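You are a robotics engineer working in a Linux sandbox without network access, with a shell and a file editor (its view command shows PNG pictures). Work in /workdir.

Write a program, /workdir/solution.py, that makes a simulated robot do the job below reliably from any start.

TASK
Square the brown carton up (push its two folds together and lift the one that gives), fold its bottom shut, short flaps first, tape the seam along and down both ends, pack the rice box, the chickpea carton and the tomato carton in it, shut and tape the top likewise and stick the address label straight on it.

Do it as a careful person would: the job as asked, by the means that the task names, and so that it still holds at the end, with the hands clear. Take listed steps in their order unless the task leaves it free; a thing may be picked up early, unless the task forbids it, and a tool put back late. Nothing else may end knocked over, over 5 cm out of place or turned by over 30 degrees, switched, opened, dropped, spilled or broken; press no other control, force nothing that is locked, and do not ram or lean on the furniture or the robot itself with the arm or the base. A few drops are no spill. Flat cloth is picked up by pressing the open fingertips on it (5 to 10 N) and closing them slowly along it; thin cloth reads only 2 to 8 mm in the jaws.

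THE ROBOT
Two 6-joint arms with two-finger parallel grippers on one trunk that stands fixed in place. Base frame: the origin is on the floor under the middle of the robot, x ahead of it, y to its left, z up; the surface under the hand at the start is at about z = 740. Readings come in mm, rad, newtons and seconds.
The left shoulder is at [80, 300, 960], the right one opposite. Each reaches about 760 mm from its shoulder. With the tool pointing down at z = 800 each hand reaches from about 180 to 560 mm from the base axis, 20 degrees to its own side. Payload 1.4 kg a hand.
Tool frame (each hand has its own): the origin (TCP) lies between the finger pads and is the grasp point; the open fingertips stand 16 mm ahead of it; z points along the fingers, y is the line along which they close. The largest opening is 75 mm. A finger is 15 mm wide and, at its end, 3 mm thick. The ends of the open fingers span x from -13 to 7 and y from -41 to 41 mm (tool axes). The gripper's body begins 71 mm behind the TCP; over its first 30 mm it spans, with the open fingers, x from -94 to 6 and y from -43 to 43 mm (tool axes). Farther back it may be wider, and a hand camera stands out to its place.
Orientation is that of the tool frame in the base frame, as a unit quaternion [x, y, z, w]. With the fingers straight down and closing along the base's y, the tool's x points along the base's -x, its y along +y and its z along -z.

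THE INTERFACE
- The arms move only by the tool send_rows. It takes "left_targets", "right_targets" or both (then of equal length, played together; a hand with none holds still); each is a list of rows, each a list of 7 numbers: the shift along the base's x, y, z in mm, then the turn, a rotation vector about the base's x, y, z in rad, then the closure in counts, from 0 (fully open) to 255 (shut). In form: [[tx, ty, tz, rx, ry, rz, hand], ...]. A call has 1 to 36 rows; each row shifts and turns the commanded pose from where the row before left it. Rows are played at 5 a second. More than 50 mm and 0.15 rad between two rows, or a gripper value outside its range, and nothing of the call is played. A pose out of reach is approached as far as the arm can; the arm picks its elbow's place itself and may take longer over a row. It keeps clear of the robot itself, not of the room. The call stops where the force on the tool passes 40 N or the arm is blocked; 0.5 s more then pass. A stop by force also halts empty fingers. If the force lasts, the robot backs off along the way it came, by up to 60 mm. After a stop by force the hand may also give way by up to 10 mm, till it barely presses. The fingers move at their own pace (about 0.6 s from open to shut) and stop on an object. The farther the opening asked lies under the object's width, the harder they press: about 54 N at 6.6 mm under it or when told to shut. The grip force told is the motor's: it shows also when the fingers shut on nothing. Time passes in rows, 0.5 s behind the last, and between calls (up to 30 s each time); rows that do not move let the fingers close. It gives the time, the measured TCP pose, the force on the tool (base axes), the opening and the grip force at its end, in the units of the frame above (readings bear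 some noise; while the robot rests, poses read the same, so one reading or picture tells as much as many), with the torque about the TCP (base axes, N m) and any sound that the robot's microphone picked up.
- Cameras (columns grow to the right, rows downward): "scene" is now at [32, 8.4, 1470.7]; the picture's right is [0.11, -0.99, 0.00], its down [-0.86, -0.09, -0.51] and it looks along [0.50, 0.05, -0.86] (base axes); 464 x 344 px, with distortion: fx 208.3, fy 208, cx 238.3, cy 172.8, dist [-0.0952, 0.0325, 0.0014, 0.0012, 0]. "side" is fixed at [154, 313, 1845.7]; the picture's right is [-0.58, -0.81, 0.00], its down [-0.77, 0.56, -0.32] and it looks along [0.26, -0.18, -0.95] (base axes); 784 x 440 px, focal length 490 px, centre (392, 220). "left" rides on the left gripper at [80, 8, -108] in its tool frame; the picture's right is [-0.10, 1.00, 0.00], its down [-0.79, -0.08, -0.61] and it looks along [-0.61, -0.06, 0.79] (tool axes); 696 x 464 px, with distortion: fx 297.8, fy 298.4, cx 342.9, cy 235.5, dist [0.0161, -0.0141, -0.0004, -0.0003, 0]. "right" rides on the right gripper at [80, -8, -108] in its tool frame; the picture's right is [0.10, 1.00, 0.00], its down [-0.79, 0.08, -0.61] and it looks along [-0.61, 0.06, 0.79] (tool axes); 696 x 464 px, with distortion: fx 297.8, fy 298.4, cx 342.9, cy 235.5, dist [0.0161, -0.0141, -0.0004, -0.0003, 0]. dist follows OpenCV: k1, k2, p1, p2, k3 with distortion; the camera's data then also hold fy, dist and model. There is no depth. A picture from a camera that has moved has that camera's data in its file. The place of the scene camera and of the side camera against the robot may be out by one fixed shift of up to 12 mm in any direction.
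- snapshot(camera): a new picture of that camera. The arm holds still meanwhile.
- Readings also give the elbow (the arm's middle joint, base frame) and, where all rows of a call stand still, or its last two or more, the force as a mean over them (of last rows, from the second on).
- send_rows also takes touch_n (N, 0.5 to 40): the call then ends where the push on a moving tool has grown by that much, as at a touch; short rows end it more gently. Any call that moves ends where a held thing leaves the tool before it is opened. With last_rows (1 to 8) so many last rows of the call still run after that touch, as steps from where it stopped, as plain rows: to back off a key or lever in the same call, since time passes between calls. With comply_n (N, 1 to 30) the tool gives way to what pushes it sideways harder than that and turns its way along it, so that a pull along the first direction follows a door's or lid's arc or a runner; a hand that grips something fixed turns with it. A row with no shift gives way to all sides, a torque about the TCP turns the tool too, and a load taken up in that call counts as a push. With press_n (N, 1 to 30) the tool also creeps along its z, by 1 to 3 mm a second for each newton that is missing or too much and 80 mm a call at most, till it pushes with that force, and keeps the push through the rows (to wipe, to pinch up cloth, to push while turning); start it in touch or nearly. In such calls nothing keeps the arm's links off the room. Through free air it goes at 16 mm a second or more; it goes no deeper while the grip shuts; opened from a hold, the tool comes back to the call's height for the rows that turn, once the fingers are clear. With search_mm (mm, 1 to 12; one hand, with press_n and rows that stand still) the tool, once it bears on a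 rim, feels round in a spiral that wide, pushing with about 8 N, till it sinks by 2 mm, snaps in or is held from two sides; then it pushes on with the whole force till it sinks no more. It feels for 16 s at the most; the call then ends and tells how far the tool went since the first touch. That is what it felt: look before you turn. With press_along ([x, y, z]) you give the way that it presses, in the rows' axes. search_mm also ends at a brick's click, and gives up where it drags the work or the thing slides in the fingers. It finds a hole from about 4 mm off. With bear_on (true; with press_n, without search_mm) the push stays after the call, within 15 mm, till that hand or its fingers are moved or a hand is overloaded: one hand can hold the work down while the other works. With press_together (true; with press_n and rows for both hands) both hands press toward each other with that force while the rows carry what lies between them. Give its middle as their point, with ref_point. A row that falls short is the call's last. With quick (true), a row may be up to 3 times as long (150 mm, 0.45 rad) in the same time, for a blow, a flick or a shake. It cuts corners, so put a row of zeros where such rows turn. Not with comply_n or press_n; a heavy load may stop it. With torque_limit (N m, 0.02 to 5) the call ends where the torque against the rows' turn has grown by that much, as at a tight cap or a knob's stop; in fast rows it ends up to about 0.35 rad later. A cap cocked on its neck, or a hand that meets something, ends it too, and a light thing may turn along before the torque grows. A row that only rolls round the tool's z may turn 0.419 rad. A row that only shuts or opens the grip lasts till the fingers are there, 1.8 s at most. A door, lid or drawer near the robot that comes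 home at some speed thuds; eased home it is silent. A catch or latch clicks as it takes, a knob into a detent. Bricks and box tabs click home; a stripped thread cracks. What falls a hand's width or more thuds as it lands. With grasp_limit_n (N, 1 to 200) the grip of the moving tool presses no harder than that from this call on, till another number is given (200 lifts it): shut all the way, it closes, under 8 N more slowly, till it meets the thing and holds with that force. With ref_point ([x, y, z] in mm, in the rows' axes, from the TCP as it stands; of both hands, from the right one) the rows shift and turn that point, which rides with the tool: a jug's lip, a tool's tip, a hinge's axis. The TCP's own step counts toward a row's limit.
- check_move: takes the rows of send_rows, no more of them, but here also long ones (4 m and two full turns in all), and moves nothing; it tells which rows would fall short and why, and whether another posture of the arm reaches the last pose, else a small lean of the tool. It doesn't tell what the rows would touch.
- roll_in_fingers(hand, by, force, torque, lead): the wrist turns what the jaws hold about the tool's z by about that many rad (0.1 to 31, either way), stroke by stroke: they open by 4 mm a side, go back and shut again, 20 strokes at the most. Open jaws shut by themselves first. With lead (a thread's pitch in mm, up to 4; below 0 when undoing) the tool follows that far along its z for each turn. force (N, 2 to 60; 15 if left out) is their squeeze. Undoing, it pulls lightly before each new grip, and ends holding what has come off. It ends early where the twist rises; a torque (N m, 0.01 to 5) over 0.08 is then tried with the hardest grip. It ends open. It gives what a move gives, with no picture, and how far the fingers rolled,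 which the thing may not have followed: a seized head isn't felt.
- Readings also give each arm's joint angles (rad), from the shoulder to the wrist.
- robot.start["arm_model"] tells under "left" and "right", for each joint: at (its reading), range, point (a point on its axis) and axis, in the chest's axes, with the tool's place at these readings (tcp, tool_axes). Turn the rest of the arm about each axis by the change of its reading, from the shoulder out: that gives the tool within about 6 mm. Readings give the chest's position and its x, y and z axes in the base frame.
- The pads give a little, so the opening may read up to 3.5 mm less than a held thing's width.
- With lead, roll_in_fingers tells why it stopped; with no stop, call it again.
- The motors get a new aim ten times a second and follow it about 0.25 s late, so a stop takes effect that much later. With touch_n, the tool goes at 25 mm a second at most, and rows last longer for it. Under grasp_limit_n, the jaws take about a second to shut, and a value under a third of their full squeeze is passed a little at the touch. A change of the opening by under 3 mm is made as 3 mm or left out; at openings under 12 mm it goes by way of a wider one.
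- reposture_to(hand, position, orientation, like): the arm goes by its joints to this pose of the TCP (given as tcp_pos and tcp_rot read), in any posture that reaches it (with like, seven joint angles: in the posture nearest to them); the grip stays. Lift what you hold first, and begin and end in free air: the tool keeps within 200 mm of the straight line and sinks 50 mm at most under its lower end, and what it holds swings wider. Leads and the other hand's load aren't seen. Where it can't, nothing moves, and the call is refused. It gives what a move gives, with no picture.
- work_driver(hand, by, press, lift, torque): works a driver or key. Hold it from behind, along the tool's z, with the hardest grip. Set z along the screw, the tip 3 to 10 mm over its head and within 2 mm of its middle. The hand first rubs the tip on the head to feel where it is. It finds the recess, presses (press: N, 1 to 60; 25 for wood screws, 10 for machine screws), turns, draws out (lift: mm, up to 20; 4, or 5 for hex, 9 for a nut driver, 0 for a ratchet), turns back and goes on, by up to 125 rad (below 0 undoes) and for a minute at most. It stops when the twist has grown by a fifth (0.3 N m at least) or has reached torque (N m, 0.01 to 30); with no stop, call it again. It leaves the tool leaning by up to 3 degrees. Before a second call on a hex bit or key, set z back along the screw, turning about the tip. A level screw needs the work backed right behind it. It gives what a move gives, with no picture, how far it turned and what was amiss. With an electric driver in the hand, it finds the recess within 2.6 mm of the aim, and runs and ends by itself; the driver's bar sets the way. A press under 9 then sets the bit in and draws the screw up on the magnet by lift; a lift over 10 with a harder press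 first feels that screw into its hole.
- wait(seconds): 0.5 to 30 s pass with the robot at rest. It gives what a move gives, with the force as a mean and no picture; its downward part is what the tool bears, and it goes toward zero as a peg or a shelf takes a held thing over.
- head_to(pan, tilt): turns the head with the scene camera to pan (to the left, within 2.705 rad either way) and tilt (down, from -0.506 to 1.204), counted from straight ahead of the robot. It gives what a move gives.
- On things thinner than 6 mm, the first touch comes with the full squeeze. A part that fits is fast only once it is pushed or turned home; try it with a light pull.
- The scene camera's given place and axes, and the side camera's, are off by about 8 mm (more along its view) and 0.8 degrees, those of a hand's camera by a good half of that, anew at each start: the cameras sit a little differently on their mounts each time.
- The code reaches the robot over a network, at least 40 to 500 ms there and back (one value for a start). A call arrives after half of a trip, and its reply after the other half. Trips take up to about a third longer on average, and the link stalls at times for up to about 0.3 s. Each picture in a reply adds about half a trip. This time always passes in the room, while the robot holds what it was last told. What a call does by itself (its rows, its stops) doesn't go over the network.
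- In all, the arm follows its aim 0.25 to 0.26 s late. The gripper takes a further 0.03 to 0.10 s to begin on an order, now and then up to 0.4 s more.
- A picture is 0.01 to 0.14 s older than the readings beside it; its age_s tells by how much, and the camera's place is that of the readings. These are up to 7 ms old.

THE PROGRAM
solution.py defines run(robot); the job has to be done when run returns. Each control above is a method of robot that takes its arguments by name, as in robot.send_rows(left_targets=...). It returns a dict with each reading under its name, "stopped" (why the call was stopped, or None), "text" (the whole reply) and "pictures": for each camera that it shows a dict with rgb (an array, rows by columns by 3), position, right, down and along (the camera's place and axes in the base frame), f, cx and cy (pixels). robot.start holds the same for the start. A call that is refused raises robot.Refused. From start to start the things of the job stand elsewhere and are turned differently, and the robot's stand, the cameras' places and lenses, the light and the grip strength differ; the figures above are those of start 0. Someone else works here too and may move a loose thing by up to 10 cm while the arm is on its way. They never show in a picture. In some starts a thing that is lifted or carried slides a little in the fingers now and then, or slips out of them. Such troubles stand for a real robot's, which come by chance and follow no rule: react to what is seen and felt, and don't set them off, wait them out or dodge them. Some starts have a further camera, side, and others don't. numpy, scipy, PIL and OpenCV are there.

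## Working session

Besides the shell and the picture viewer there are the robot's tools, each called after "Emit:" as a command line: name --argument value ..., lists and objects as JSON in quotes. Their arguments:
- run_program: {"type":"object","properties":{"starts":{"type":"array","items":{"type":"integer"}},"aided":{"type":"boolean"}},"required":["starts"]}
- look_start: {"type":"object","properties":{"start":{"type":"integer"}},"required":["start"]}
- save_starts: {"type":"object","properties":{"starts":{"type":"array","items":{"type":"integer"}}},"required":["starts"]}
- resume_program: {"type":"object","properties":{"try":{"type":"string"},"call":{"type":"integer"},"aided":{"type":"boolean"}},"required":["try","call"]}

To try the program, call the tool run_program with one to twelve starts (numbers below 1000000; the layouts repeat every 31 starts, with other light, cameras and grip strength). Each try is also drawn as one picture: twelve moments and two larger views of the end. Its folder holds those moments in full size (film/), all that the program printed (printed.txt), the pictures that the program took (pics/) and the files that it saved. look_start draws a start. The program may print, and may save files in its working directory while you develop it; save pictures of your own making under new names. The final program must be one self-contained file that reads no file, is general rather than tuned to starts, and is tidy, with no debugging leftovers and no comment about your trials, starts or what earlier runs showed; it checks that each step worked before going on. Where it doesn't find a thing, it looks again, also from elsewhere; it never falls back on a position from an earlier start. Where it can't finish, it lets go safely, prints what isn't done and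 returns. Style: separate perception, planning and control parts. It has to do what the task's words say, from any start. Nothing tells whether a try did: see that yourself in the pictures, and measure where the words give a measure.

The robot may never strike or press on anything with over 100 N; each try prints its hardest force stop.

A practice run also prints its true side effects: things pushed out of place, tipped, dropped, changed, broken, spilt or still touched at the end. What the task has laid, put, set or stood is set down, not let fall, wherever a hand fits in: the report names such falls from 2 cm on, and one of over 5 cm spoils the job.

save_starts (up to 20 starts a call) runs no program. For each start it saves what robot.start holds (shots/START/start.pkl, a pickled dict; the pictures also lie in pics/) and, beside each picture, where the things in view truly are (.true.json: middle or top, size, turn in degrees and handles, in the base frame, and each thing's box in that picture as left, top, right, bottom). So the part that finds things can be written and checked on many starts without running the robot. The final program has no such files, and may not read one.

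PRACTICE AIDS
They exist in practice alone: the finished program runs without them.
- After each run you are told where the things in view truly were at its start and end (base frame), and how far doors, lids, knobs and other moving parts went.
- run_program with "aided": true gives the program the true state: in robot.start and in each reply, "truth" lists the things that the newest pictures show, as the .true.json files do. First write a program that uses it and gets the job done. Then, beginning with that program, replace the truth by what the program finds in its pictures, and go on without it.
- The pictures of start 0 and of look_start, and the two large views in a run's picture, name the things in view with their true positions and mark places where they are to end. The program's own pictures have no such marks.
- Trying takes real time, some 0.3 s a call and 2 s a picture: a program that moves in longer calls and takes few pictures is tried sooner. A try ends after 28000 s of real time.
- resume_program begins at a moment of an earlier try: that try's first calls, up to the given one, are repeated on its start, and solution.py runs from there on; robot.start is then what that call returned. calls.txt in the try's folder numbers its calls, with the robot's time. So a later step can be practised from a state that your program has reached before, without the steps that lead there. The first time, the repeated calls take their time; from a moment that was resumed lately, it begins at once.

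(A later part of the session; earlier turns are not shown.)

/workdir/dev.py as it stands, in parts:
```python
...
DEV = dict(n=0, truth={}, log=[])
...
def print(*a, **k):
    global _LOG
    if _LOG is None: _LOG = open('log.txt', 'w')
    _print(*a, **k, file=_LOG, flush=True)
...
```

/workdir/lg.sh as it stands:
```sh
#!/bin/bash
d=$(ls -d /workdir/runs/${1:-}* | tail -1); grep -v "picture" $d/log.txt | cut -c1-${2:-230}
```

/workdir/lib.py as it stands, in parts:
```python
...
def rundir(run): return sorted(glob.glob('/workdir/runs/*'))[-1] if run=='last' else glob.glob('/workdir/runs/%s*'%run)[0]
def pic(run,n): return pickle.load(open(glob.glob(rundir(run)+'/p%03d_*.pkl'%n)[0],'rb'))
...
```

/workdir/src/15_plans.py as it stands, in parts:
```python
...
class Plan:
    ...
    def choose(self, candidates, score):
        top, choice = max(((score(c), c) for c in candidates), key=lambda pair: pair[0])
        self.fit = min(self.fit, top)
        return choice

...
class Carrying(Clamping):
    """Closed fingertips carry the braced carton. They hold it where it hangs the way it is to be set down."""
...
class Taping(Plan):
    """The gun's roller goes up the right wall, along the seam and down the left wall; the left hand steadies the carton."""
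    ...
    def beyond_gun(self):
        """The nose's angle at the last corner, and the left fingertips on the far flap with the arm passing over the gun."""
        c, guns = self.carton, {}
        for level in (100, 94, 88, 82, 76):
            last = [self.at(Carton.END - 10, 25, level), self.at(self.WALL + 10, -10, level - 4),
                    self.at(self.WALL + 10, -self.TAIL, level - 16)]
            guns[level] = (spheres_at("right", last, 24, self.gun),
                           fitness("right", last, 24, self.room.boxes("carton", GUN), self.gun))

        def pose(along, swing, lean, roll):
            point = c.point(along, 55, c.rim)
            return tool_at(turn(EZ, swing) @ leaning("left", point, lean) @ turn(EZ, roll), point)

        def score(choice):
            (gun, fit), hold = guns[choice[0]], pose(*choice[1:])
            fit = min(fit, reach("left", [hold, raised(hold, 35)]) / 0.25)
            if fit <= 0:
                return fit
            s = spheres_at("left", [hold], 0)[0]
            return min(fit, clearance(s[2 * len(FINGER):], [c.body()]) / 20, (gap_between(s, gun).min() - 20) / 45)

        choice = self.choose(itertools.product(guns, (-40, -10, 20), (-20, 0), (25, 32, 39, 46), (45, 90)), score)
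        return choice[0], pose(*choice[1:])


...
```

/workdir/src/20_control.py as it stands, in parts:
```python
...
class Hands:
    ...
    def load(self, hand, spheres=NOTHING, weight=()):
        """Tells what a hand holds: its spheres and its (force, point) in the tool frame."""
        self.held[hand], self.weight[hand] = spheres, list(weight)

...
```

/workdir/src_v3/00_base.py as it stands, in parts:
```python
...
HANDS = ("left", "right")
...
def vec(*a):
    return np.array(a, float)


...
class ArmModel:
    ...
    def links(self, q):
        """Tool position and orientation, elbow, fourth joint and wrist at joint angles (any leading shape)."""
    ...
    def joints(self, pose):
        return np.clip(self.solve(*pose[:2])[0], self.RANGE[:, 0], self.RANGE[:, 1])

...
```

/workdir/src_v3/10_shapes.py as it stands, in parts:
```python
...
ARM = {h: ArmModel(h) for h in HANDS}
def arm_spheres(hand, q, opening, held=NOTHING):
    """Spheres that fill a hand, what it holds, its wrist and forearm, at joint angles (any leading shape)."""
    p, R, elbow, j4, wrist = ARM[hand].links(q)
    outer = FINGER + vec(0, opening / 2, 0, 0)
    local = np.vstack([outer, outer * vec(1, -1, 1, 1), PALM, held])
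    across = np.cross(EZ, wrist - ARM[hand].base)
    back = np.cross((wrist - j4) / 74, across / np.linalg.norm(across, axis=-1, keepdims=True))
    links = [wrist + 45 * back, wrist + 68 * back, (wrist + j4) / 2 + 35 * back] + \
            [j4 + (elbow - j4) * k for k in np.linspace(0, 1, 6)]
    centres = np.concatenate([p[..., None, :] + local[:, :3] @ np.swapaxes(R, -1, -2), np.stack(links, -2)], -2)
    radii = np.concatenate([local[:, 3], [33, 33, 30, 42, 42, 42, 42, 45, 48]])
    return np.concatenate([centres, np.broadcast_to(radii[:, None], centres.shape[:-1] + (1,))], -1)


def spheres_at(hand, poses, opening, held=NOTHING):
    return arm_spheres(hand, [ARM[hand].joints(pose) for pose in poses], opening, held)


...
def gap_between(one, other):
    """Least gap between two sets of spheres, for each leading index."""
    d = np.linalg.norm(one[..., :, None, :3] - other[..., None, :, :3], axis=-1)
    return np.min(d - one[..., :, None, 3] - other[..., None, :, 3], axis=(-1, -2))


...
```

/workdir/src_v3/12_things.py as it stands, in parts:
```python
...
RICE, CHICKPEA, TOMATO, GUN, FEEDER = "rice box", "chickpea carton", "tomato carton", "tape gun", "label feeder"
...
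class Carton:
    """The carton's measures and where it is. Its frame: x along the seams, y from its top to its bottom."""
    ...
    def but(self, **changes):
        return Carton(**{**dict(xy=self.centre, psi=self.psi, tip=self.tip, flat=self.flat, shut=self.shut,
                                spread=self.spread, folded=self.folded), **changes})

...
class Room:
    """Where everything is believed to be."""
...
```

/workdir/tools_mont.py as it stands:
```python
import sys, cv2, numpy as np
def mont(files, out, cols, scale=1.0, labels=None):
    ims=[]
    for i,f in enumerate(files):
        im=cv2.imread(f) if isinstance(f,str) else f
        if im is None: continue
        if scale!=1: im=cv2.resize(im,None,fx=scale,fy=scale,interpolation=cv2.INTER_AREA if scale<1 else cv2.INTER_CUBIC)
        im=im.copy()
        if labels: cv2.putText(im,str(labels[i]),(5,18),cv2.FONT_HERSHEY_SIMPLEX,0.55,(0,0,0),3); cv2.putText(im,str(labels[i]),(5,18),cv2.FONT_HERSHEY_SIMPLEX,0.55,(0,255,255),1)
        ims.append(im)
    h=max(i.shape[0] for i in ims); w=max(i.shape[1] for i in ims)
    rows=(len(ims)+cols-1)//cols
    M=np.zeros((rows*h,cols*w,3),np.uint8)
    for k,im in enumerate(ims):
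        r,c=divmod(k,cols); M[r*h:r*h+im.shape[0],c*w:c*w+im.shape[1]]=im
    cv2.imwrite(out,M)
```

```bash
cd /workdir; ./lg.sh 058
```

```text
=== MARK 245 step 12 shut the top t 584
    plan Creasing 0.91
246 t590.1 | l [456 191 873] e[0.9 -0.4 0.7] r[0 0 0] F[0 1 0] o0.0 
247 t595.2 | r [466 -186 873] e[1.9 0.8 2.9] r[0 0 0] F[0 0 0] o0.0 
   carton tip 270 [447.9   2.5] 87.6 off [-0.2 -0.8] 0.5 miss 2 btf=1 bw=92 ftf=-1 lbf=89 ltf=-38 lw=87 rbf=89 rtf=-34 rw=87
    plan Folding 0.58
249 t600.5 | l [450 74 856] e[0.5 -3.  3.6] r[-1 -1 -1] F[-1 1 3] o0.0 | r [472 -69 856] e[-1.5 -3.8 0.8] r[0 0 0] F[-3 -3 4] o0.0 
250 t601.7 | r [472 -69 845] e[3.8 2.6 4.4] r[2 -1 1] F[2 0 3] o0.0 
251 t603.4 | r [456 -86 825] e[16.7 17.3 17.8] r[6 -5 2] F[1 2 12] o0.0 
252 t604.6 | r [456 -86 824] e[17.7 17.9 18.4] r[6 -5 2] F[0 1 12] o0.0 
   peek [447.6   2.5] 87.8 tilt 90 bbf=89 btf=0 bw=92 fbf=90 ftf=-1 lbf=89 ltf=89 lw=87 rbf=89 rtf=97
254 t608.2 | l [450 115 796] e[2.3 -10.1  1.2] r[-3 -1 -1] F[0 -2 0] o0.0 
255 t611.6 | l [449 83 949] e[-0.5 0.2 -2.6] r[0 0 0] F[0 0 -1] o0.0 
256 t616.5 | l [311 -11 919] e[-0.8 -0.2 1.4] r[0 0 0] F[0 0 0] o0.0 
   peek [447.2   2.5] 87.8 tilt 90 bbf=90 btf=0 bw=92 fbf=90 ftf=-1 lbf=89 ltf=93 lw=87 rbf=89 rtf=97
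258 t618.7 | l [361 -12 927] e[-7.2 0.4 -5.9] r[1 1 -1] F[-5 0 2] o0.0 
   peek [447.2   2.5] 87.8 tilt 90 bbf=90 btf=10 bw=92 fbf=90 ftf=-1 lbf=89 ltf=93 lw=87 rbf=89 rtf=97
260 t620.6 | l [378 -10 918] e[-11.5 -5.5 -6.2] r[0 2 -3] F[-7 0 3] o0.0 
   peek [447.4   2.5] 87.8 tilt 90 bbf=90 btf=23 bw=92 fbf=90 ftf=-1 lbf=89 ltf=93 lw=87 rbf=89 rtf=97
262 t622.4 | l [392 -9 902] e[-8.3 -7.9 -1.1] r[-1 2 -2] F[-7 2 3] o0.0 
   peek [447.4   2.5] 87.8 tilt 90 bbf=90 btf=42 bw=92 fbf=90 ftf=-1 lbf=89 ltf=93 lw=87 rbf=89 rtf=97
264 t625.1 | r [460 -160 950] e[-0.3 -3.4 -2.6] r[0 0 0] F[-1 0 0] o0.0 
265 t627.1 | l [402 -6 837] e[11.1 -14.5 25.7] r[-5 -4 0] F[-2 1 8] o0.0 
266 t629.0 | l [380 14 809] e[31.2 -34.4 49.9] r[-11 -9  1] F[-5 4 20] o0.0 
267 t630.2 | l [380 14 815] e[30.9 -33.2 45. ] r[-11 -9  1] F[2 -4 10] o0.0 
   peek [456.1   2.5] 87.1 tilt 90 bbf=90 btf=90 bw=92 fbf=90 ftf=-1 lbf=89 ltf=92 lw=87 rbf=89 rtf=90
269 t634.6 | r [565 -36 959] e[-0.5 -0.9 0.9] r[0 0 0] F[-3 0 -1] o0.0 
270 t639.4 | r [459 -39 844] e[16.9 8.2 13.6] r[2 -4 -1] F[1 -1 5] o0.0 
   peek [456.2   2.5] 87.2 tilt 90 bbf=90 btf=90 bw=92 fbf=90 ftf=85 lbf=89 ltf=92 lw=87 rbf=89
272 t642.0 | l [412 -15 928] e[0.4 0.3 -0.9] r[0 0 0] F[0 0 -1] o0.0 | r [466 -32 930] e[2.6 0.5 -2.2] r[0 0 0] F[1 0 0] o0.0 
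   carton tip 270 [456.1   2.5] 87.1 off [ 8.2 -0. ] -0.5 miss 2 bbf=90 btf=52 bw=92 fbf=90 ftf=45 lbf=89 ltf=92 lw=87 rbf=89 rtf=88
=== MARK 273 step 13 end t 642
```

```bash
cd /workdir; python3 - <<'E'
import glob
from tools_mont import mont
fs=[]
for s in (93,95,98,100,102,106,109,111):
    d=glob.glob('/workdir/runs/056_start%d'%s)[0]
    f=sorted(glob.glob(d+'/p*_scene.jpg'))[:3]
    fs.append(f[2])
    if s==93: print(f)
fs.append(sorted(glob.glob('/workdir/runs/056_start95/p*_scene.jpg'))[0])
mont(fs,'/workdir/v/a.png',3,1.35,[f.split('/')[-2] for f in fs])
E
```

```text
['/workdir/runs/056_start93/p004_scene.jpg', '/workdir/runs/056_start93/p006_scene.jpg', '/workdir/runs/056_start93/p008_scene.jpg']
```

View /workdir/v/a.png

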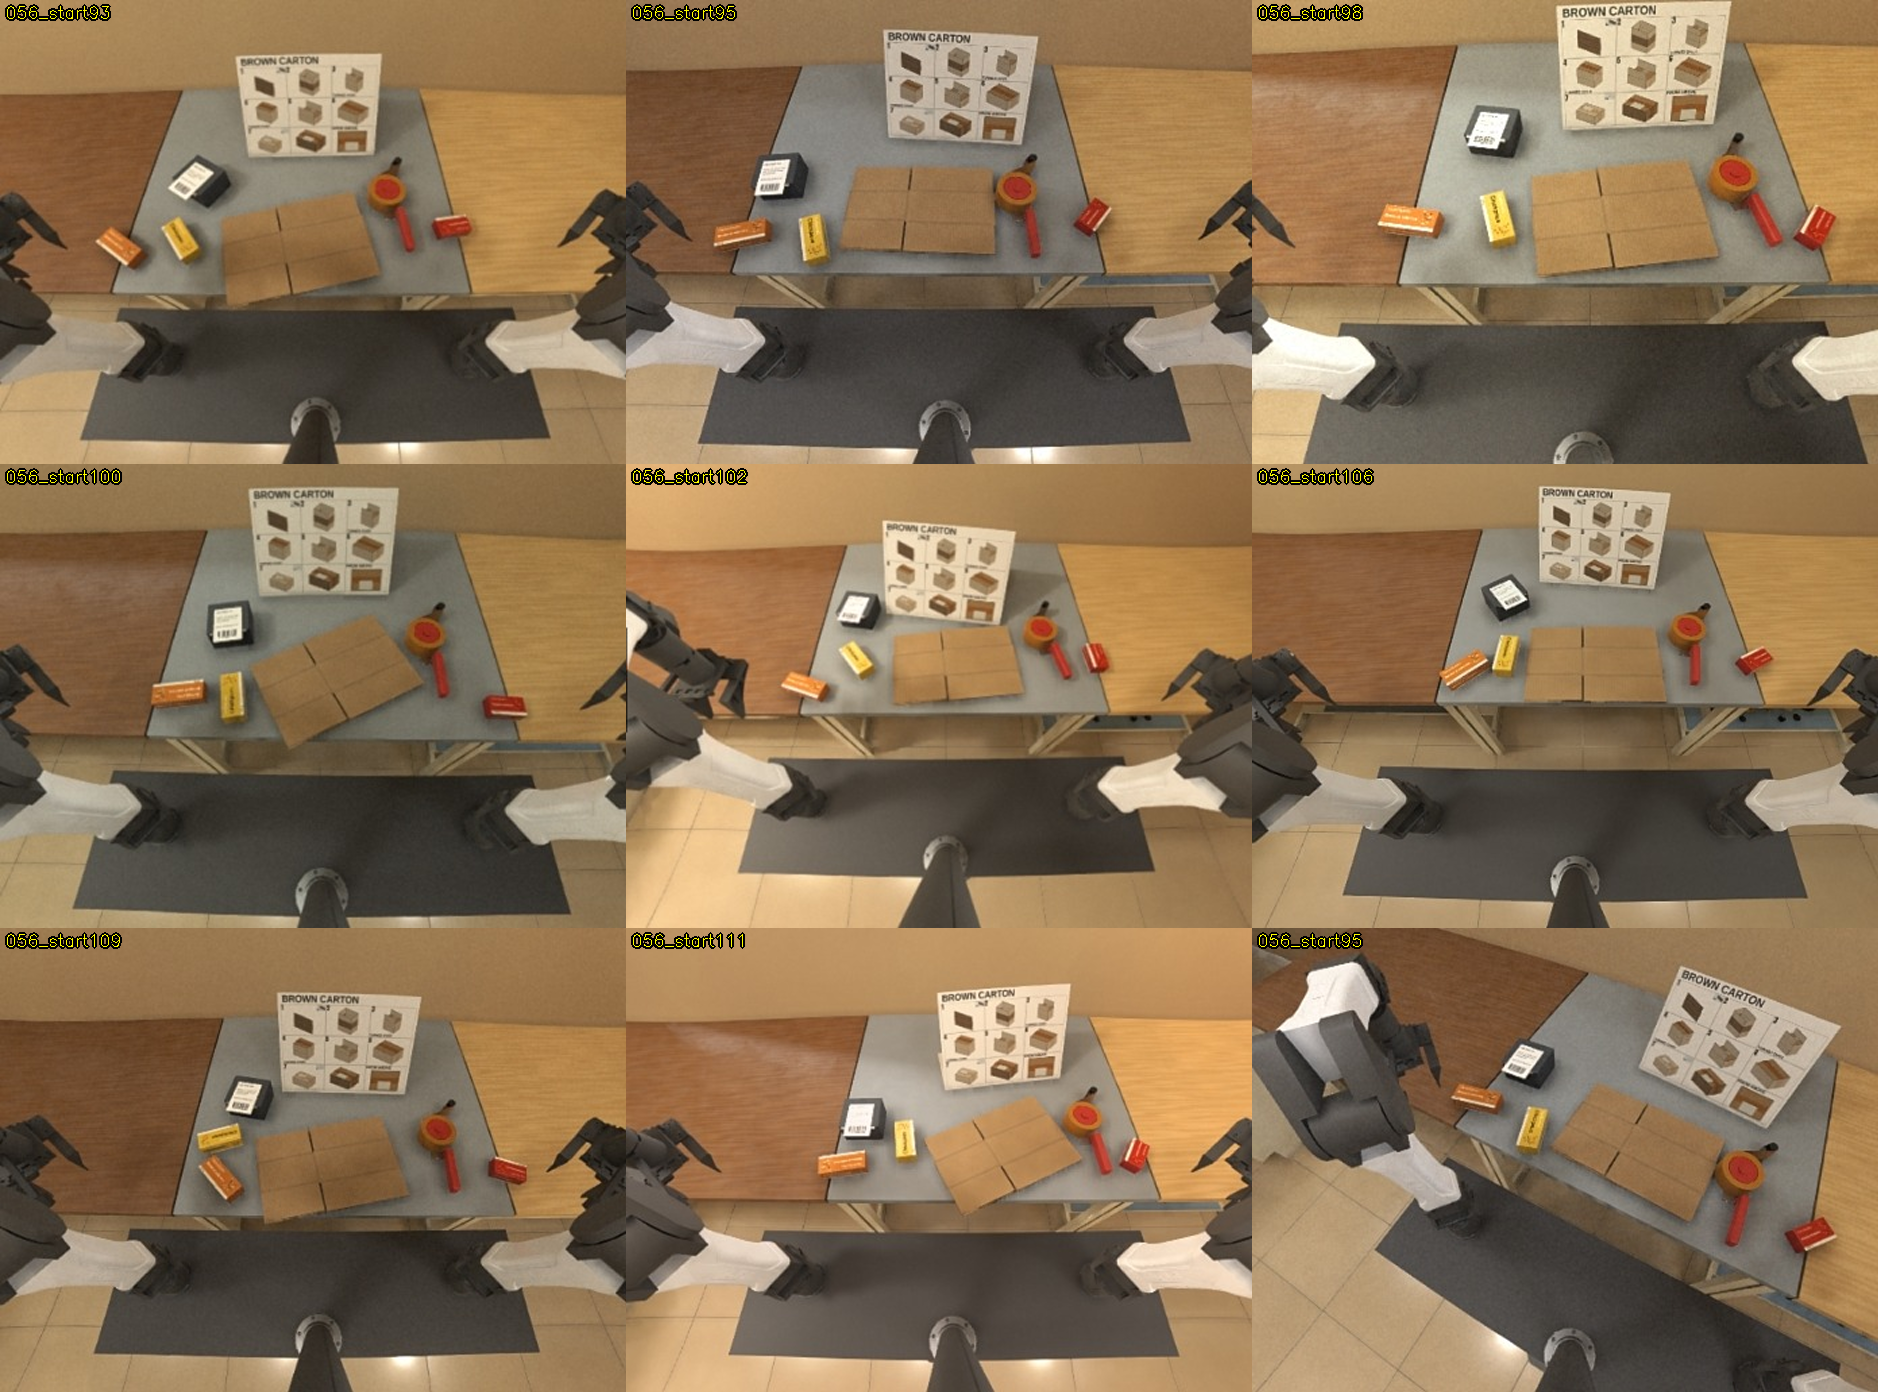

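```bash
cd /workdir; awk '/MARK.*step 6/,/MARK.*step 7/' runs/056_start111*/log.txt | grep -E "picture|ROLLER|roller" | cut -c1-150 | tr '\n' ';' | sed 's/  */ /g'
```

```text
108 picture scene;112 picture scene;115 picture scene;117 picture right;119 picture right;123 picture scene; roller [-210.8 1.1 -156. ] off [-4. 0. 10.]; roller [-210. 3.9 -194.5] off [-4. 0. 10.];127 picture scene; roller [-179. 2.6 11.1] off [-4. 0. -8.8]; roller [-146.6 2.4 23.8] off [-4. 0. -8.8];132 picture left; ROLLER left [-146.6 9.5 23.8] true [-149.5 6.2 23.3] off [-4. -7. -8.8]; roller [-156.8 3.2 -53.8] off [-4. -7. -8.8]; roller [-127.9 1.7 -51.9] off [-4. -7. -8.8]; roller [-134.8 2.4 -12.6] off [ 3.6 -7. -8.8]; roller [-115.3 1.6 9.9] off [ 3.6 -7. -8.8];137 picture left; roller [-45.8 -0.5 12.1] off [ 3.6 -7. -10.9];139 picture left;141 picture left; roller [ 19.9 -11.1 20.6] off [ 3.6 -7. -10.9];144 picture scene; ROLLER scene [ 19.9 -11.1 20.6] true [ 28.6 -20.1 12.3] off [ 3.6 -7. -10.9]; roller [ 66.1 -16.2 22.4] off [ 3.6 -7. -10.9];146 picture scene; ROLLER scene [ 66.1 -16.2 22.4] true [ 73.8 -26.7 12. ] off [ 3.6 -7. -10.9]; roller [107. -19.7 23.9] off [ 3.6 -7. -10.9];148 picture scene; roller [109.6 -19.4 12. ] off [ 3.6 -7. 1. ]; roller [109.7 -19.6 12.2] off [ 3.6 -7. 1. ]; roller [109.9 -27.6 -3.5] off [-22.2 -7. 1. ]; roller [129.9 -18.3 -8. ] off [-22.2 -7. 1. ]; roller [253.9 3. 57.5] off [-22.2 -7. 1. ];165 picture scene;166 picture scene;
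```

```bash
cd /workdir; python3 - <<'E'
from lib import *
ims=[]
for n in (127,132,137,139,144,146,148,165):
    P=pic('056_start111',n); im=P['pic']['rgb'][:,:,::-1]
    if im.shape[1]<500: im=cv2.resize(im[50:210,130:370],(600,400),interpolation=cv2.INTER_CUBIC)
    else: im=cv2.resize(im[::-1,::-1],(600,400),interpolation=cv2.INTER_AREA)
    ims.append(cv2.putText(im.copy(),str(n),(5,20),0,0.7,(0,255,255),2))
cv2.imwrite('v/a.png',np.vstack([np.hstack(ims[:3]),np.hstack(ims[3:6]),np.hstack(ims[6:]+[ims[0]*0])]))
E
```

```text
(no output)
```

View /workdir/v/a.png

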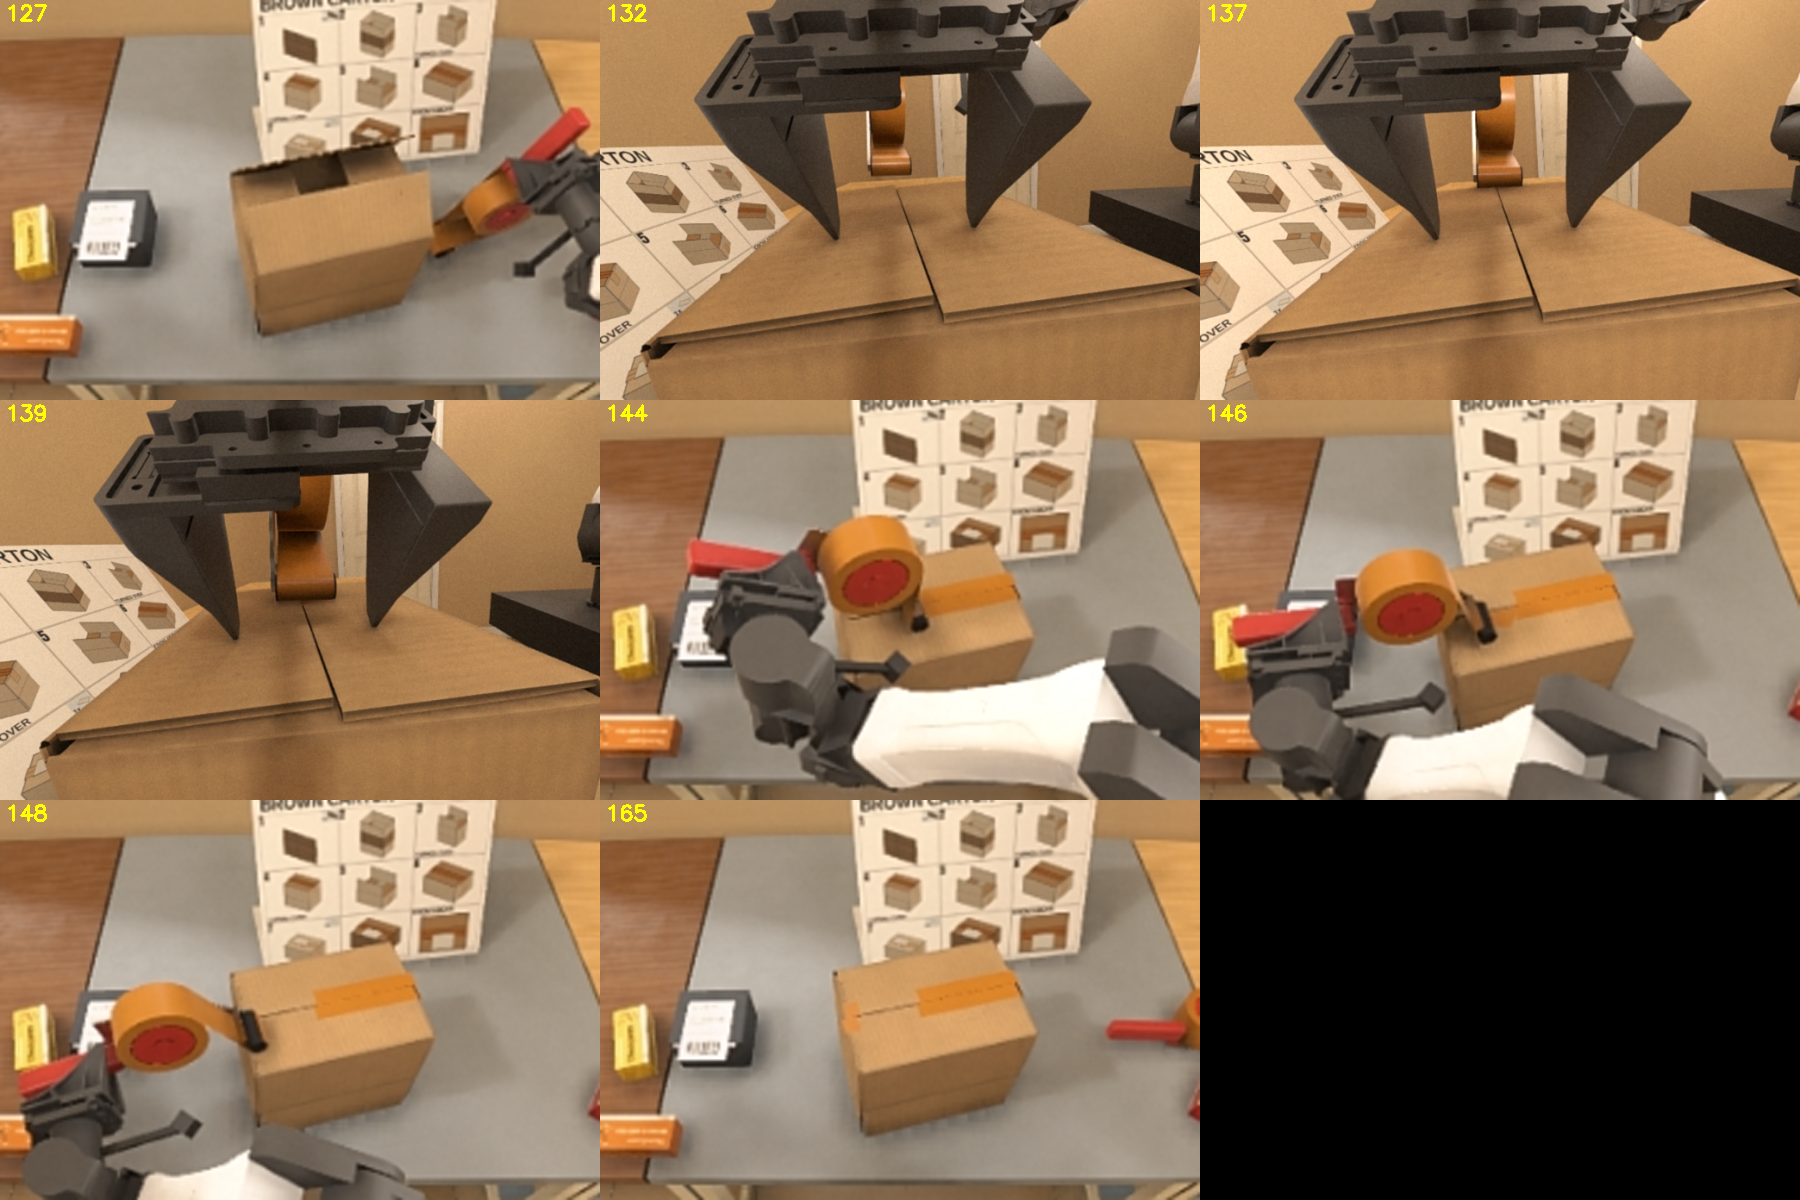

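```bash
cd /workdir; awk '/MARK.*step 6/,/MARK.*step 7/' runs/056_start111*/log.txt | sed -n '/^132/,$p' | grep -v -E "picture|roller" | cut -c1-200; grep -E "rip|snap" runs/045*/log.txt runs/053*/log.txt | cut -c1-200
```

```text
     ROLLER left [-146.6    9.5   23.8] true [-149.5    6.2   23.3] off [-4.  -7.  -8.8]
133 t306.6 | r [532 -311 1051] e[-2.5  0.1 -19.3] r[1 4 0] F[0 0 -3] o21.8 
134 t309.4 | r [517 -266 1043] e[6.1 -22.4 -12.5] r[-6 0 -5] F[2 -7 -4] o21.8 heard: rip
135 t312.6 | r [515 -259 1087] e[6.5 -26.4 -15.8] r[-8 0 -6] F[2 -6 -6] o21.8 heard: rip
136 t317.7 | r [516 -265 1088] e[-0.5 1.8 8.2] r[4 -1 0] F[0 0 4] o21.8 heard: rip
138 t322.6 | r [479 -139 1100] e[1.6 -0.9 15.5] r[2 -3 0] F[0 -1 3] o21.8 heard: rip, rip
140 t325.0 | l [450 -9 999] e[-0.1 -1.8 -4.3] r[0 0 0] F[2 -1 0] o75.1 
142 t330.5 | l [230 520 990] e[2.4 -1.3 2.4] r[0 0 0] F[1 1 1] o75.1 
143 t335.6 | r [411  94 1055] e[-1.8 -2.9 4.2] r[-6 -2 0] F[0 -1 4] o21.8 heard: rip, rip
     ROLLER scene [ 19.9 -11.1  20.6] true [ 28.6 -20.1  12.3] off [  3.6  -7.  -10.9]
145 t338.5 | r [388 168 1007] e[-2.3 -2.3 1.5] r[-9 -1 0] F[-1 -1 6] o21.8 
     ROLLER scene [ 66.1 -16.2  22.4] true [ 73.8 -26.7  12. ] off [  3.6  -7.  -10.9]
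147 t342.9 | r [372 219 950] e[-1.6 -2.1 1.2] r[-11 -1  0] F[1 -2 5] o21.8 
149 t349.4 | l [519 -87 974] e[-5.2 0.5 1.5] r[0 0 1] F[-2 2 -1] o0.0 
150 t352.8 | l [483 -61 884] e[38.1 -27.4 56.2] r[-7 -13 -1] F[-3 3 18] o0.0 
151 t354.1 | r [369 219 953] e[0. 0. 0.] r[0 0 0] F[0 -2 2] o21.8 right OUT: row 2 (row 2: the arm would meet the other arm; short by 5.0 mm and 0.0 rad)
152 t355.1 | r [369 219 954] e[0. 0. 0.] r[0 0 0] F[0 -2 3] o21.8 right OUT: row 1 (row 1: the arm would meet the other arm; short by 4.0 mm and 0.017 rad)
153 t357.7 | r [381 189 951] e[0. 4.1 4.1] r[-6 -1 1] F[0 2 8] o23.3 
154 t359.4 | r [378 211 962] e[0. 0. 0.] r[0 0 0] F[0 -2 9] o24.1 right OUT: row 4 (row 4: the arm would meet the other arm; short by 4.0 mm and 0.017 rad)
155 t361.4 | l [519 -87 974] e[3.1 0.4 -0.9] r[0 0 0] F[0 -1 -1] o0.0 
156 t367.4 | l [230 520 990] e[1. 0. 1.7] r[0 0 0] F[1 1 0] o0.0 
157 t370.9 | r [409 129 1199] e[-0.2  3.5 -24.3] r[15 4 -1] F[0 0 -5] o21.8 heard: snap, rip, snap
158 t379.8 | r [541 -398 952] e[-2.5 5.4 -9.4] r[3 1 0] F[-3 0 -5] o21.8 
159 t382.4 | r [545 -506 835] e[-6.9 7.4 -3.9] r[2 1 0] F[-3 0 -4] o21.8 
160 t384.1 | r [545 -506 782] e[-4.3 6. -3.9] r[2 1 0] F[-2 0 -4] o21.8 
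161 t385.9 | r [541 -501 764] e[0. 0. 0.] r[0 0 0] F[-1 0 -1] o21.8 TOUCH1r
162 t387.9 | r [541 -501 764] e[1.6 -0.3 0.8] r[0 0 0] F[-2 1 0] o59.9 
163 t389.4 | r [541 -499 839] e[1.6 -0.9 -0.3] r[0 0 0] F[3 -1 0] o59.9 
164 t395.6 | r [230 -520 990] e[-1.3 0.4 -0.6] r[0 0 0] F[1 -1 0] o59.9 
   carton tip 90 [468.9 -73.3] 104.3 off [ 3.5 -5.1] -0.2 miss 0 rw=87
   tape gun off [ -2. -11.   0.] -1 tilt 0
=== MARK 166 step 7 turn the carton over t 396
runs/045_start20/log.txt:120 t231.7 | r [534 -289 1066] e[7.9 -24.3 -9.6] r[-7 -1 -6] F[2 -8 -3] o21.9 heard: rip
runs/045_start20/log.txt:122 t234.7 | r [533 -286 1109] e[8.1 -25.5 -12.5] r[-8 -1 -6] F[2 -7 -5] o21.9 heard: rip
runs/045_start20/log.txt:124 t239.6 | r [535 -292 1114] e[-0.2 1.7 -0.5] r[2 1 0] F[-1 0 0] o21.8 heard: rip
runs/045_start20/log.txt:126 t244.2 | r [500 -165 1117] e[4. -0.4 20.8] r[3 -4 0] F[0 0 2] o21.8 heard: rip, rip
runs/045_start20/log.txt:130 t258.9 | r [410 179 1005] e[0. -5.3 1.1] r[-7 0 -1] F[-1 -1 2] o21.8 heard: rip, rip, rip, rip, rip
runs/045_start20/log.txt:135 t272.3 | l [490 -85 885] e[36.1 -24.9 55.6] r[-7 -13  0] F[-3 2 19] o0.0 heard: rip
runs/045_start20/log.txt:139 t277.0 | r [403 203 950] e[-3.5 13.2 -10.2] r[1 2 4] F[-2 8 -5] o21.8 heard: rip
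runs/045_start20/log.txt:141 t278.6 | r [406 192 942] e[-4. 19. -7.6] r[2 1 5] F[-2 6 -4] o21.8 heard: rip
runs/045_start20/log.txt:155 t295.4 | r [427 118 1066] e[-0.8 -0.8 -13.8] r[-1 2 0] F[-1 -3 -3] o21.8 heard: snap
runs/053_start20/log.txt:304 t596.9 | r [520 -266 990] e[6.8 -21.4 -9.2] r[-7 -1 -5] F[3 -9 -5] o21.9 heard: rip
runs/053_start20/log.txt:306 t599.9 | r [519 -262 1029] e[0.2 -3.2 -13.8] r[-1 2 -1] F[1 1 -4] o21.9 heard: rip
runs/053_start20/log.txt:310 t609.5 | r [484 -142 1033] e[2.7 0.8 18. ] r[3 -4 0] F[-1 -1 5] o21.8 heard: rip, rip, rip
runs/053_start20/log.txt:315 t619.9 | r [441  29 1029] e[0.7 -1.  7.2] r[-1 -1 0] F[0 -1 3] o21.8 heard: rip, rip, rip
runs/053_start20/log.txt:318 t623.3 | r [401 154 962] e[-1.1 -3.3 -0. ] r[-6 0 -1] F[0 -2 4] o21.8 heard: rip, rip
runs/053_start20/log.txt:321 t627.4 | r [378 214 902] e[-0.6 -1.9 0. ] r[-8 -1 -1] F[0 -2 3] o21.8 heard: rip, rip
runs/053_start20/log.txt:328 t641.0 | r [377 218 901] e[-3.6 15.7 -3.8] r[5 1 4] F[-2 9 -4] o21.8 the right forearm leant on something, up to 7 N ; heard: rip
runs/053_start20/log.txt:330 t642.7 | r [381 200 896] e[-6.7 22.8 -5.1] r[6 2 6] F[-2 10 -5] o21.8 the right forearm leant on something, up to 8 N ; heard: rip
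runs/053_start20/log.txt:336 t654.6 | r [397 147 1122] e[-1.5  1.7 -12.5] r[-1 2 0] F[1 1 -6] o21.8 heard: snap
```

```bash
cd /workdir; cat > t29.py <<'E'
from lib import *
for run,ns in (('056_start111',(150,151,152,153,154)),('045',(135,137,139,141)),('053',(326,328,330))):
    L=pickle.load(open(rundir(run)+'/reads.pkl','rb'))
    for x in L:
        n,r,aim=x[:3]
        if n in ns:
            P={h:(np.array(r[h+'_tcp_pos']),Rot.from_quat(r[h+'_tcp_rot']).as_matrix()) for h in HANDS}
            o=''
            for nm,Q in (('read',P),('aim',aim)):
                S={h:spheres_at(h,[Q[h]],22 if h=='right' else 0)[0] for h in HANDS}
                d=np.linalg.norm(S['left'][:,None,:3]-S['right'][None,:,:3],axis=-1)-S['left'][:,None,3]-S['right'][None,:,3]
                i,j=np.unravel_index(d.argmin(),d.shape); o+=' %s gap %.0f (%d,%d)'%(nm,d.min(),i,j)
            print(run,n,o,len(S['left']))
E
python3 t29.py; awk '/MARK.*step 13/,/MARK.*step 14/' runs/056_start111*/log.txt | grep -E "OUT|leant|plan" | cut -c1-200;  awk '/MARK.*step 6/,/MARK.*step 7/' runs/056_start111*/log.txt | grep -E "plan"; grep -h -o "the arm would meet[^;)]*" runs/05*/log.txt | sort | uniq -c
```

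```text
056_start111 150  read gap 78 (58,51) aim gap 73 (58,51) 59
056_start111 151  read gap 76 (58,51) aim gap 74 (58,51) 59
056_start111 152  read gap 76 (58,51) aim gap 74 (58,51) 59
056_start111 153  read gap 68 (58,51) aim gap 64 (58,51) 59
056_start111 154  read gap 63 (58,51) aim gap 60 (58,51) 59
045 135  read gap 71 (58,51) aim gap 65 (58,51) 59
045 137  read gap 69 (58,51) aim gap 64 (58,51) 59
045 139  read gap 78 (56,56) aim gap 71 (56,56) 59
045 141  read gap 75 (56,56) aim gap 68 (56,56) 59
053 326  read gap 80 (57,56) aim gap 76 (57,56) 59
053 328  read gap 85 (57,56) aim gap 79 (57,56) 59
053 330  read gap 79 (57,56) aim gap 73 (57,56) 59
    plan Carrying 0.16
    plan Taking 0.69
    plan Taping 0.59
305 t747.7 | l [530 -89 848] e[0. 0. 0.] r[0 0 0] F[0 0 0] o0.0 left OUT: row 6 (row 6: the arm would meet the other arm; short by 6.0 mm and 0.017 rad)
    plan Carrying 1.0
    plan Taking 0.84
    plan Taping 0.59
      8 the arm would meet the other arm
```

```bash
cd /workdir; cat > t29.py <<'E'
from lib import *
def full(h,pose,op):
    q=ARM[h].joints(pose); s=arm_spheres(h,q,op); p,R,el,j4,w=ARM[h].links(q); sh=ARM[h].base+20*vec(np.cos(q[0]),np.sin(q[0]),0)
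    return np.vstack([s]+[np.append(sh+(el-sh)*k,42) for k in np.linspace(0,1,7)[:-1]]),q
for run,ns in (('056_start111',(147,150,151,152,153,154,305)),('045',(135,137,139,141)),('053',(326,328,330))):
    L=pickle.load(open(rundir(run)+'/reads.pkl','rb'))
    for x in L:
        n,r,aim=x[:3]
        if n in ns:
            P={h:(np.array(r[h+'_tcp_pos']),Rot.from_quat(r[h+'_tcp_rot']).as_matrix()) for h in HANDS}
            o=''
            for nm,Q in (('read',P),('aim',aim)):
                S={h:full(h,Q[h],22 if h=='right' else 0)[0] for h in HANDS}
                d=np.linalg.norm(S['left'][:,None,:3]-S['right'][None,:,:3],axis=-1)-S['left'][:,None,3]-S['right'][None,:,3]
                i,j=np.unravel_index(d.argmin(),d.shape); o+=' %s gap %.0f (%d,%d)'%(nm,d.min(),i,j)
            print(run,n,o,'Lq',np.round(np.degrees(full('left',aim['left'],0)[1])),'Rq',np.round(np.degrees(full('right',aim['right'],0)[1])), np.array(r['left_elbow']))
E
python3 t29.py
```

```text
056_start111 147  read gap 84 (60,51) aim gap 85 (60,50) Lq [ 52.  -5. 106.  62.  89.   2.] Rq [ 75.  62.  75. -49.  30. -88.] [  58.   297.9 1222.9]
056_start111 150  read gap 7 (62,51) aim gap 4 (62,51) Lq [-45.  40.  80.  28.  91.  83.] Rq [ 75.  62.  75. -49.  30. -88.] [ 191.1  168.1 1166. ]
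056_start111 151  read gap 5 (62,51) aim gap 2 (62,51) Lq [-45.  40.  80.  28.  91.  83.] Rq [ 75.  61.  75. -46.  29. -96.] [ 191.1  168.1 1166. ]
056_start111 152  read gap 4 (62,51) aim gap 2 (62,51) Lq [-45.  40.  80.  28.  91.  83.] Rq [ 75.  61.  75. -46.  29. -96.] [ 191.1  168.1 1166. ]
056_start111 153  read gap 15 (62,51) aim gap 12 (62,51) Lq [-45.  40.  80.  28.  91.  83.] Rq [ 73.  58.  79. -47.  26. -84.] [ 191.1  168.1 1166. ]
056_start111 154  read gap 5 (62,51) aim gap 3 (62,51) Lq [-45.  40.  80.  28.  91.  83.] Rq [ 74.  60.  75. -46.  29. -88.] [ 191.   168.  1165.1]
056_start111 305  read gap 8 (64,51) aim gap 8 (64,51) Lq [-44.  53.  70.  21.  93.  86.] Rq [ 68.  64.  72. -67.  10. -87.] [ 224.  139. 1120.]
045 135  read gap 33 (63,51) aim gap 29 (63,51) Lq [-47.  45.  71.  32.  91.  84.] Rq [ 71.  60.  80. -53.  34. -94.] [ 200.1  152.  1150.2]
045 137  read gap 30 (63,51) aim gap 25 (63,51) Lq [-47.  45.  71.  32.  91.  84.] Rq [ 71.  61.  78. -51.  34. -94.] [ 200.1  152.  1150.2]
045 139  read gap 29 (62,51) aim gap 27 (62,51) Lq [-47.  45.  71.  32.  91.  84.] Rq [ 72.  65.  71. -47.  28. -99.] [ 200.1  152.  1150.2]
045 141  read gap 30 (62,51) aim gap 30 (63,51) Lq [-47.  45.  71.  32.  91.  84.] Rq [ 71.  62.  75. -48.  29. -89.] [ 199.9  152.  1148.8]
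053 326  read gap 16 (62,51) aim gap 10 (62,51) Lq [-46.  53.  67.  39.  90.  84.] Rq [ 75.  68.  73. -53.  30. -83.] [ 217.   137.  1124.1]
053 328  read gap 16 (61,51) aim gap 18 (61,51) Lq [-46.  53.  67.  39.  90.  84.] Rq [ 75.  71.  67. -48.  25. -89.] [ 217.   137.  1124.1]
053 330  read gap 15 (62,51) aim gap 17 (62,51) Lq [-46.  53.  67.  39.  90.  84.] Rq [ 74.  67.  74. -50.  26. -79.] [ 217.   137.  1124.1]
```

```bash
cd /workdir; python3 - <<'E'
p='src/10_shapes.py'; s=open(p).read()
s=s.replace('''            [j4 + (elbow - j4) * k for k in np.linspace(0, 1, 6)]
''','''            [j4 + (elbow - j4) * k for k in np.linspace(0, 1, 6)] + [elbow + (ARM[hand].base - elbow) * k for k in (0.18, 0.36, 0.54)]
''').replace("[33, 33, 30, 42, 42, 42, 42, 45, 48]","[33, 33, 30, 42, 42, 42, 42, 45, 48, 45, 45, 45]").replace("its wrist and forearm","its wrist and arm")
open(p,'w').write(s)
p='src/15_plans.py'; s=open(p).read()
s=s.replace("(gap_between(s, gun).min() - 20) / 45)","(gap_between(s, gun).min() - 10) / 45)")
s=s.replace("choice = self.choose(itertools.product(guns, (-40, -10, 20), (-20, 0), (25, 32, 39, 46), (45, 90)), score)","choice = self.choose(itertools.product(guns, (-40, -10, 20), (-20, 0), (25, 32, 39, 46), (45, 90)), score)\n        self.choice = choice  # DEV")
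open(p,'w').write(s)
E
cat > t30.py <<'E'
from lib import *
for psi in (95,100,105,110):
  for x in (450,470,490,510):
    o=''
    for y in (-60,-90,-120,-150):
        f=[]
        for tip,shut in ((90,0),(270,1)):
            room=Room(); room.edge=300; room.carton=Carton((x,y),psi,tip=tip,shut=shut,folded=True); t=Taping(room); f.append('%.2f(%d)'%(t.fit,t.level))
        o+='  %d: '%y+'/'.join(f)
    print(psi,x,o)
E
time python3 t30.py
```

```text
95 450   -60: -0.04(76)/0.19(76)  -90: 0.54(100)/0.52(82)  -120: 0.53(100)/0.54(88)  -150: 0.36(100)/0.50(88)
95 470   -60: -0.36(76)/-0.13(76)  -90: 0.50(88)/0.46(82)  -120: 0.50(100)/0.44(94)  -150: 0.34(100)/0.49(94)
95 490   -60: -0.71(76)/-0.48(76)  -90: 0.22(82)/0.39(82)  -120: 0.45(100)/0.37(94)  -150: 0.15(100)/0.37(100)
95 510   -60: -1.09(76)/-0.86(76)  -90: 0.01(82)/0.32(76)  -120: 0.07(100)/0.30(94)  -150: -0.63(100)/0.29(100)
100 450   -60: 0.39(100)/0.26(82)  -90: 0.37(100)/0.20(82)  -120: 0.37(100)/0.17(82)  -150: 0.30(100)/0.16(82)
100 470   -60: 0.35(94)/0.51(82)  -90: 0.38(100)/0.35(88)  -120: 0.38(100)/0.31(88)  -150: 0.29(100)/0.26(88)
100 490   -60: 0.20(88)/0.45(82)  -90: 0.52(100)/0.46(88)  -120: 0.36(100)/0.49(88)  -150: 0.20(100)/0.46(94)
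100 510   -60: 0.07(82)/0.38(76)  -90: 0.50(100)/0.38(94)  -120: 0.34(100)/0.37(100)  -150: -0.08(100)/0.41(100)
105 450   -60: 0.12(100)/-0.06(76)  -90: 0.05(100)/-0.09(76)  -120: 0.10(100)/-0.11(76)  -150: 0.12(100)/-0.06(76)
105 470   -60: 0.33(100)/0.06(82)  -90: 0.24(100)/0.03(82)  -120: 0.26(100)/0.00(82)  -150: 0.11(100)/-0.03(82)
105 490   -60: 0.37(100)/0.20(82)  -90: 0.37(100)/0.17(82)  -120: 0.28(100)/0.13(82)  -150: 0.03(100)/-0.04(82)
105 510   -60: 0.36(100)/0.45(88)  -90: 0.39(100)/0.41(88)  -120: 0.19(100)/0.26(94)  -150: 0.01(100)/0.30(94)
110 450   -60: -0.06(100)/-0.03(76)  -90: 0.00(100)/-0.05(76)  -120: 0.12(100)/-0.06(76)  -150: 0.12(100)/-0.01(76)
110 470   -60: 0.01(100)/-0.10(76)  -90: 0.01(100)/-0.08(76)  -120: 0.12(100)/-0.06(76)  -150: 0.12(100)/-0.05(76)
110 490   -60: 0.11(100)/-0.01(76)  -90: 0.15(100)/-0.10(82)  -120: 0.13(100)/-0.06(76)  -150: 0.10(100)/-0.05(76)
110 510   -60: 0.30(100)/0.16(82)  -90: 0.22(100)/0.15(82)  -120: 0.08(100)/-0.00(82)  -150: 0.00(100)/-0.10(82)
real	0m15.855s
user	0m14.442s
sys	0m1.607s
```

```bash
cd /workdir; sed -i 's/for psi in (95,100,105,110)/for psi in (84,88,92,96)/; s/for x in (450,470,490,510)/for x in (420,440,460,480)/; s/(-60,-90,-120,-150)/(-90,-115,-140,-165)/' t30.py; python3 t30.py; cat > t31.py <<'E'
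from lib import *
for psi,x,y in ((84,420,-140),(88,440,-115),(92,440,-115),(92,460,-115),(96,460,-115),(96,460,-100)):
    o=''
    for tip,shut in ((90,0),(270,1)):
        room=Room(); room.edge=300; room.carton=Carton((450,0),90,tip=tip,shut=shut,folded=True); g=room.carton.but(xy=(x,y),psi=psi)
        o+=' %.2f'%Carrying(room,g).fit
    print(psi,x,y,o)
E
python3 t31.py
```

```text
84 420   -90: -0.80(76)/-0.57(76)  -115: -0.32(76)/-0.32(76)  -140: -0.17(100)/-0.17(88)  -165: 0.00(100)/0.00(100)
84 440   -90: -1.17(76)/-0.94(76)  -115: -0.15(76)/-0.15(76)  -140: -0.00(88)/-0.00(82)  -165: 0.16(100)/0.16(100)
84 460   -90: -1.57(76)/-1.34(76)  -115: -0.44(76)/-0.21(76)  -140: 0.14(88)/0.17(82)  -165: -0.44(100)/0.29(94)
84 480   -90: -1.99(76)/-1.77(76)  -115: -0.88(76)/-0.65(76)  -140: -0.61(82)/-0.02(82)  -165: -1.21(100)/0.08(94)
88 420   -90: -0.20(76)/-0.20(76)  -115: -0.07(94)/-0.07(88)  -140: 0.09(100)/0.09(88)  -165: 0.26(100)/0.26(94)
88 440   -90: -0.22(76)/-0.02(76)  -115: 0.11(82)/0.11(82)  -140: 0.25(100)/0.25(94)  -165: 0.42(100)/0.42(100)
88 460   -90: -0.59(76)/-0.36(76)  -115: 0.22(82)/0.29(76)  -140: 0.43(100)/0.36(94)  -165: 0.08(100)/0.35(100)
88 480   -90: -0.99(76)/-0.76(76)  -115: -0.04(76)/0.28(76)  -140: -0.07(100)/0.31(88)  -165: -0.69(100)/0.27(100)
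92 420   -90: 0.06(88)/0.06(82)  -115: 0.19(100)/0.19(82)  -140: 0.34(100)/0.34(82)  -165: 0.36(100)/0.27(82)
92 440   -90: 0.24(82)/0.24(76)  -115: 0.37(100)/0.37(88)  -140: 0.51(100)/0.51(88)  -165: 0.34(100)/0.46(94)
92 460   -90: 0.13(82)/0.44(76)  -115: 0.53(100)/0.44(88)  -140: 0.46(100)/0.44(94)  -165: 0.32(100)/0.44(100)
92 480   -90: 0.02(76)/0.29(76)  -115: 0.46(94)/0.37(88)  -140: 0.41(100)/0.34(100)  -165: -0.20(100)/0.36(100)
96 420   -90: 0.32(100)/0.08(82)  -115: 0.36(100)/0.05(82)  -140: 0.35(100)/0.03(82)  -165: 0.33(100)/0.01(82)
96 440   -90: 0.51(100)/0.47(82)  -115: 0.39(100)/0.32(82)  -140: 0.37(100)/0.20(82)  -165: 0.40(100)/0.17(82)
96 460   -90: 0.58(100)/0.49(88)  -115: 0.54(100)/0.52(88)  -140: 0.35(100)/0.50(88)  -165: 0.38(100)/0.33(94)
96 480   -90: 0.49(94)/0.44(82)  -115: 0.49(100)/0.43(94)  -140: 0.33(100)/0.46(94)  -165: 0.25(100)/0.45(100)
84 420 -140  1.00 0.83
88 440 -115  1.00 0.88
92 440 -115  1.00 0.93
92 460 -115  0.99 0.87
96 460 -115  0.98 0.79
96 460 -100  0.99 0.83
```

```bash
cd /workdir; cat > t32.py <<'E'
from lib import *
import collections
idx=collections.defaultdict(list)
for f in sorted(glob.glob('/workdir/runs/05[6-8]*/p*_*.pkl')):
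    P=pickle.load(open(f,'rb')); cam=f[:-4].split('_')[-1]
    idx[cam if cam=='scene' else 'hand',P['tag'].get('what')].append(f)
print({k:len(v) for k,v in idx.items()})
pickle.dump(dict(idx),open('/workdir/v/idx.pkl','wb'))
fs=[]
for n,ks in ((RICE,(0,3,6,9)),(CHICKPEA,(0,3,6,9)),(TOMATO,(0,3,5,7)),(GUN,(0,3,8,13)),(FEEDER,(0,1))):
    L=idx['hand',n]; fs+=[L[k%len(L)][:-4]+'.jpg' for k in ks]
fs+=[idx['hand','carton'][0][:-4]+'.jpg',idx['hand','packed'][0][:-4]+'.jpg']
mont(fs,'/workdir/v/a.png',4,0.62,[f[-26:-4] for f in fs])
E
python3 t32.py
```

```text
{('scene', 'survey'): 24, ('hand', 'chickpea carton'): 10, ('scene', 'chickpea carton'): 5, ('hand', 'tape gun'): 38, ('scene', 'tape gun'): 34, ('scene', 'carton'): 110, ('scene', None): 13, ('hand', 'roller'): 5, ('hand', None): 16, ('scene', 'roller'): 10, ('hand', 'rice box'): 4, ('scene', 'rice box'): 2, ('hand', 'packed'): 3, ('scene', 'tomato carton'): 4, ('hand', 'tomato carton'): 8, ('scene', 'label feeder'): 1, ('hand', 'label feeder'): 2, ('hand', 'carton'): 1, ('scene', 'peek'): 10}
```

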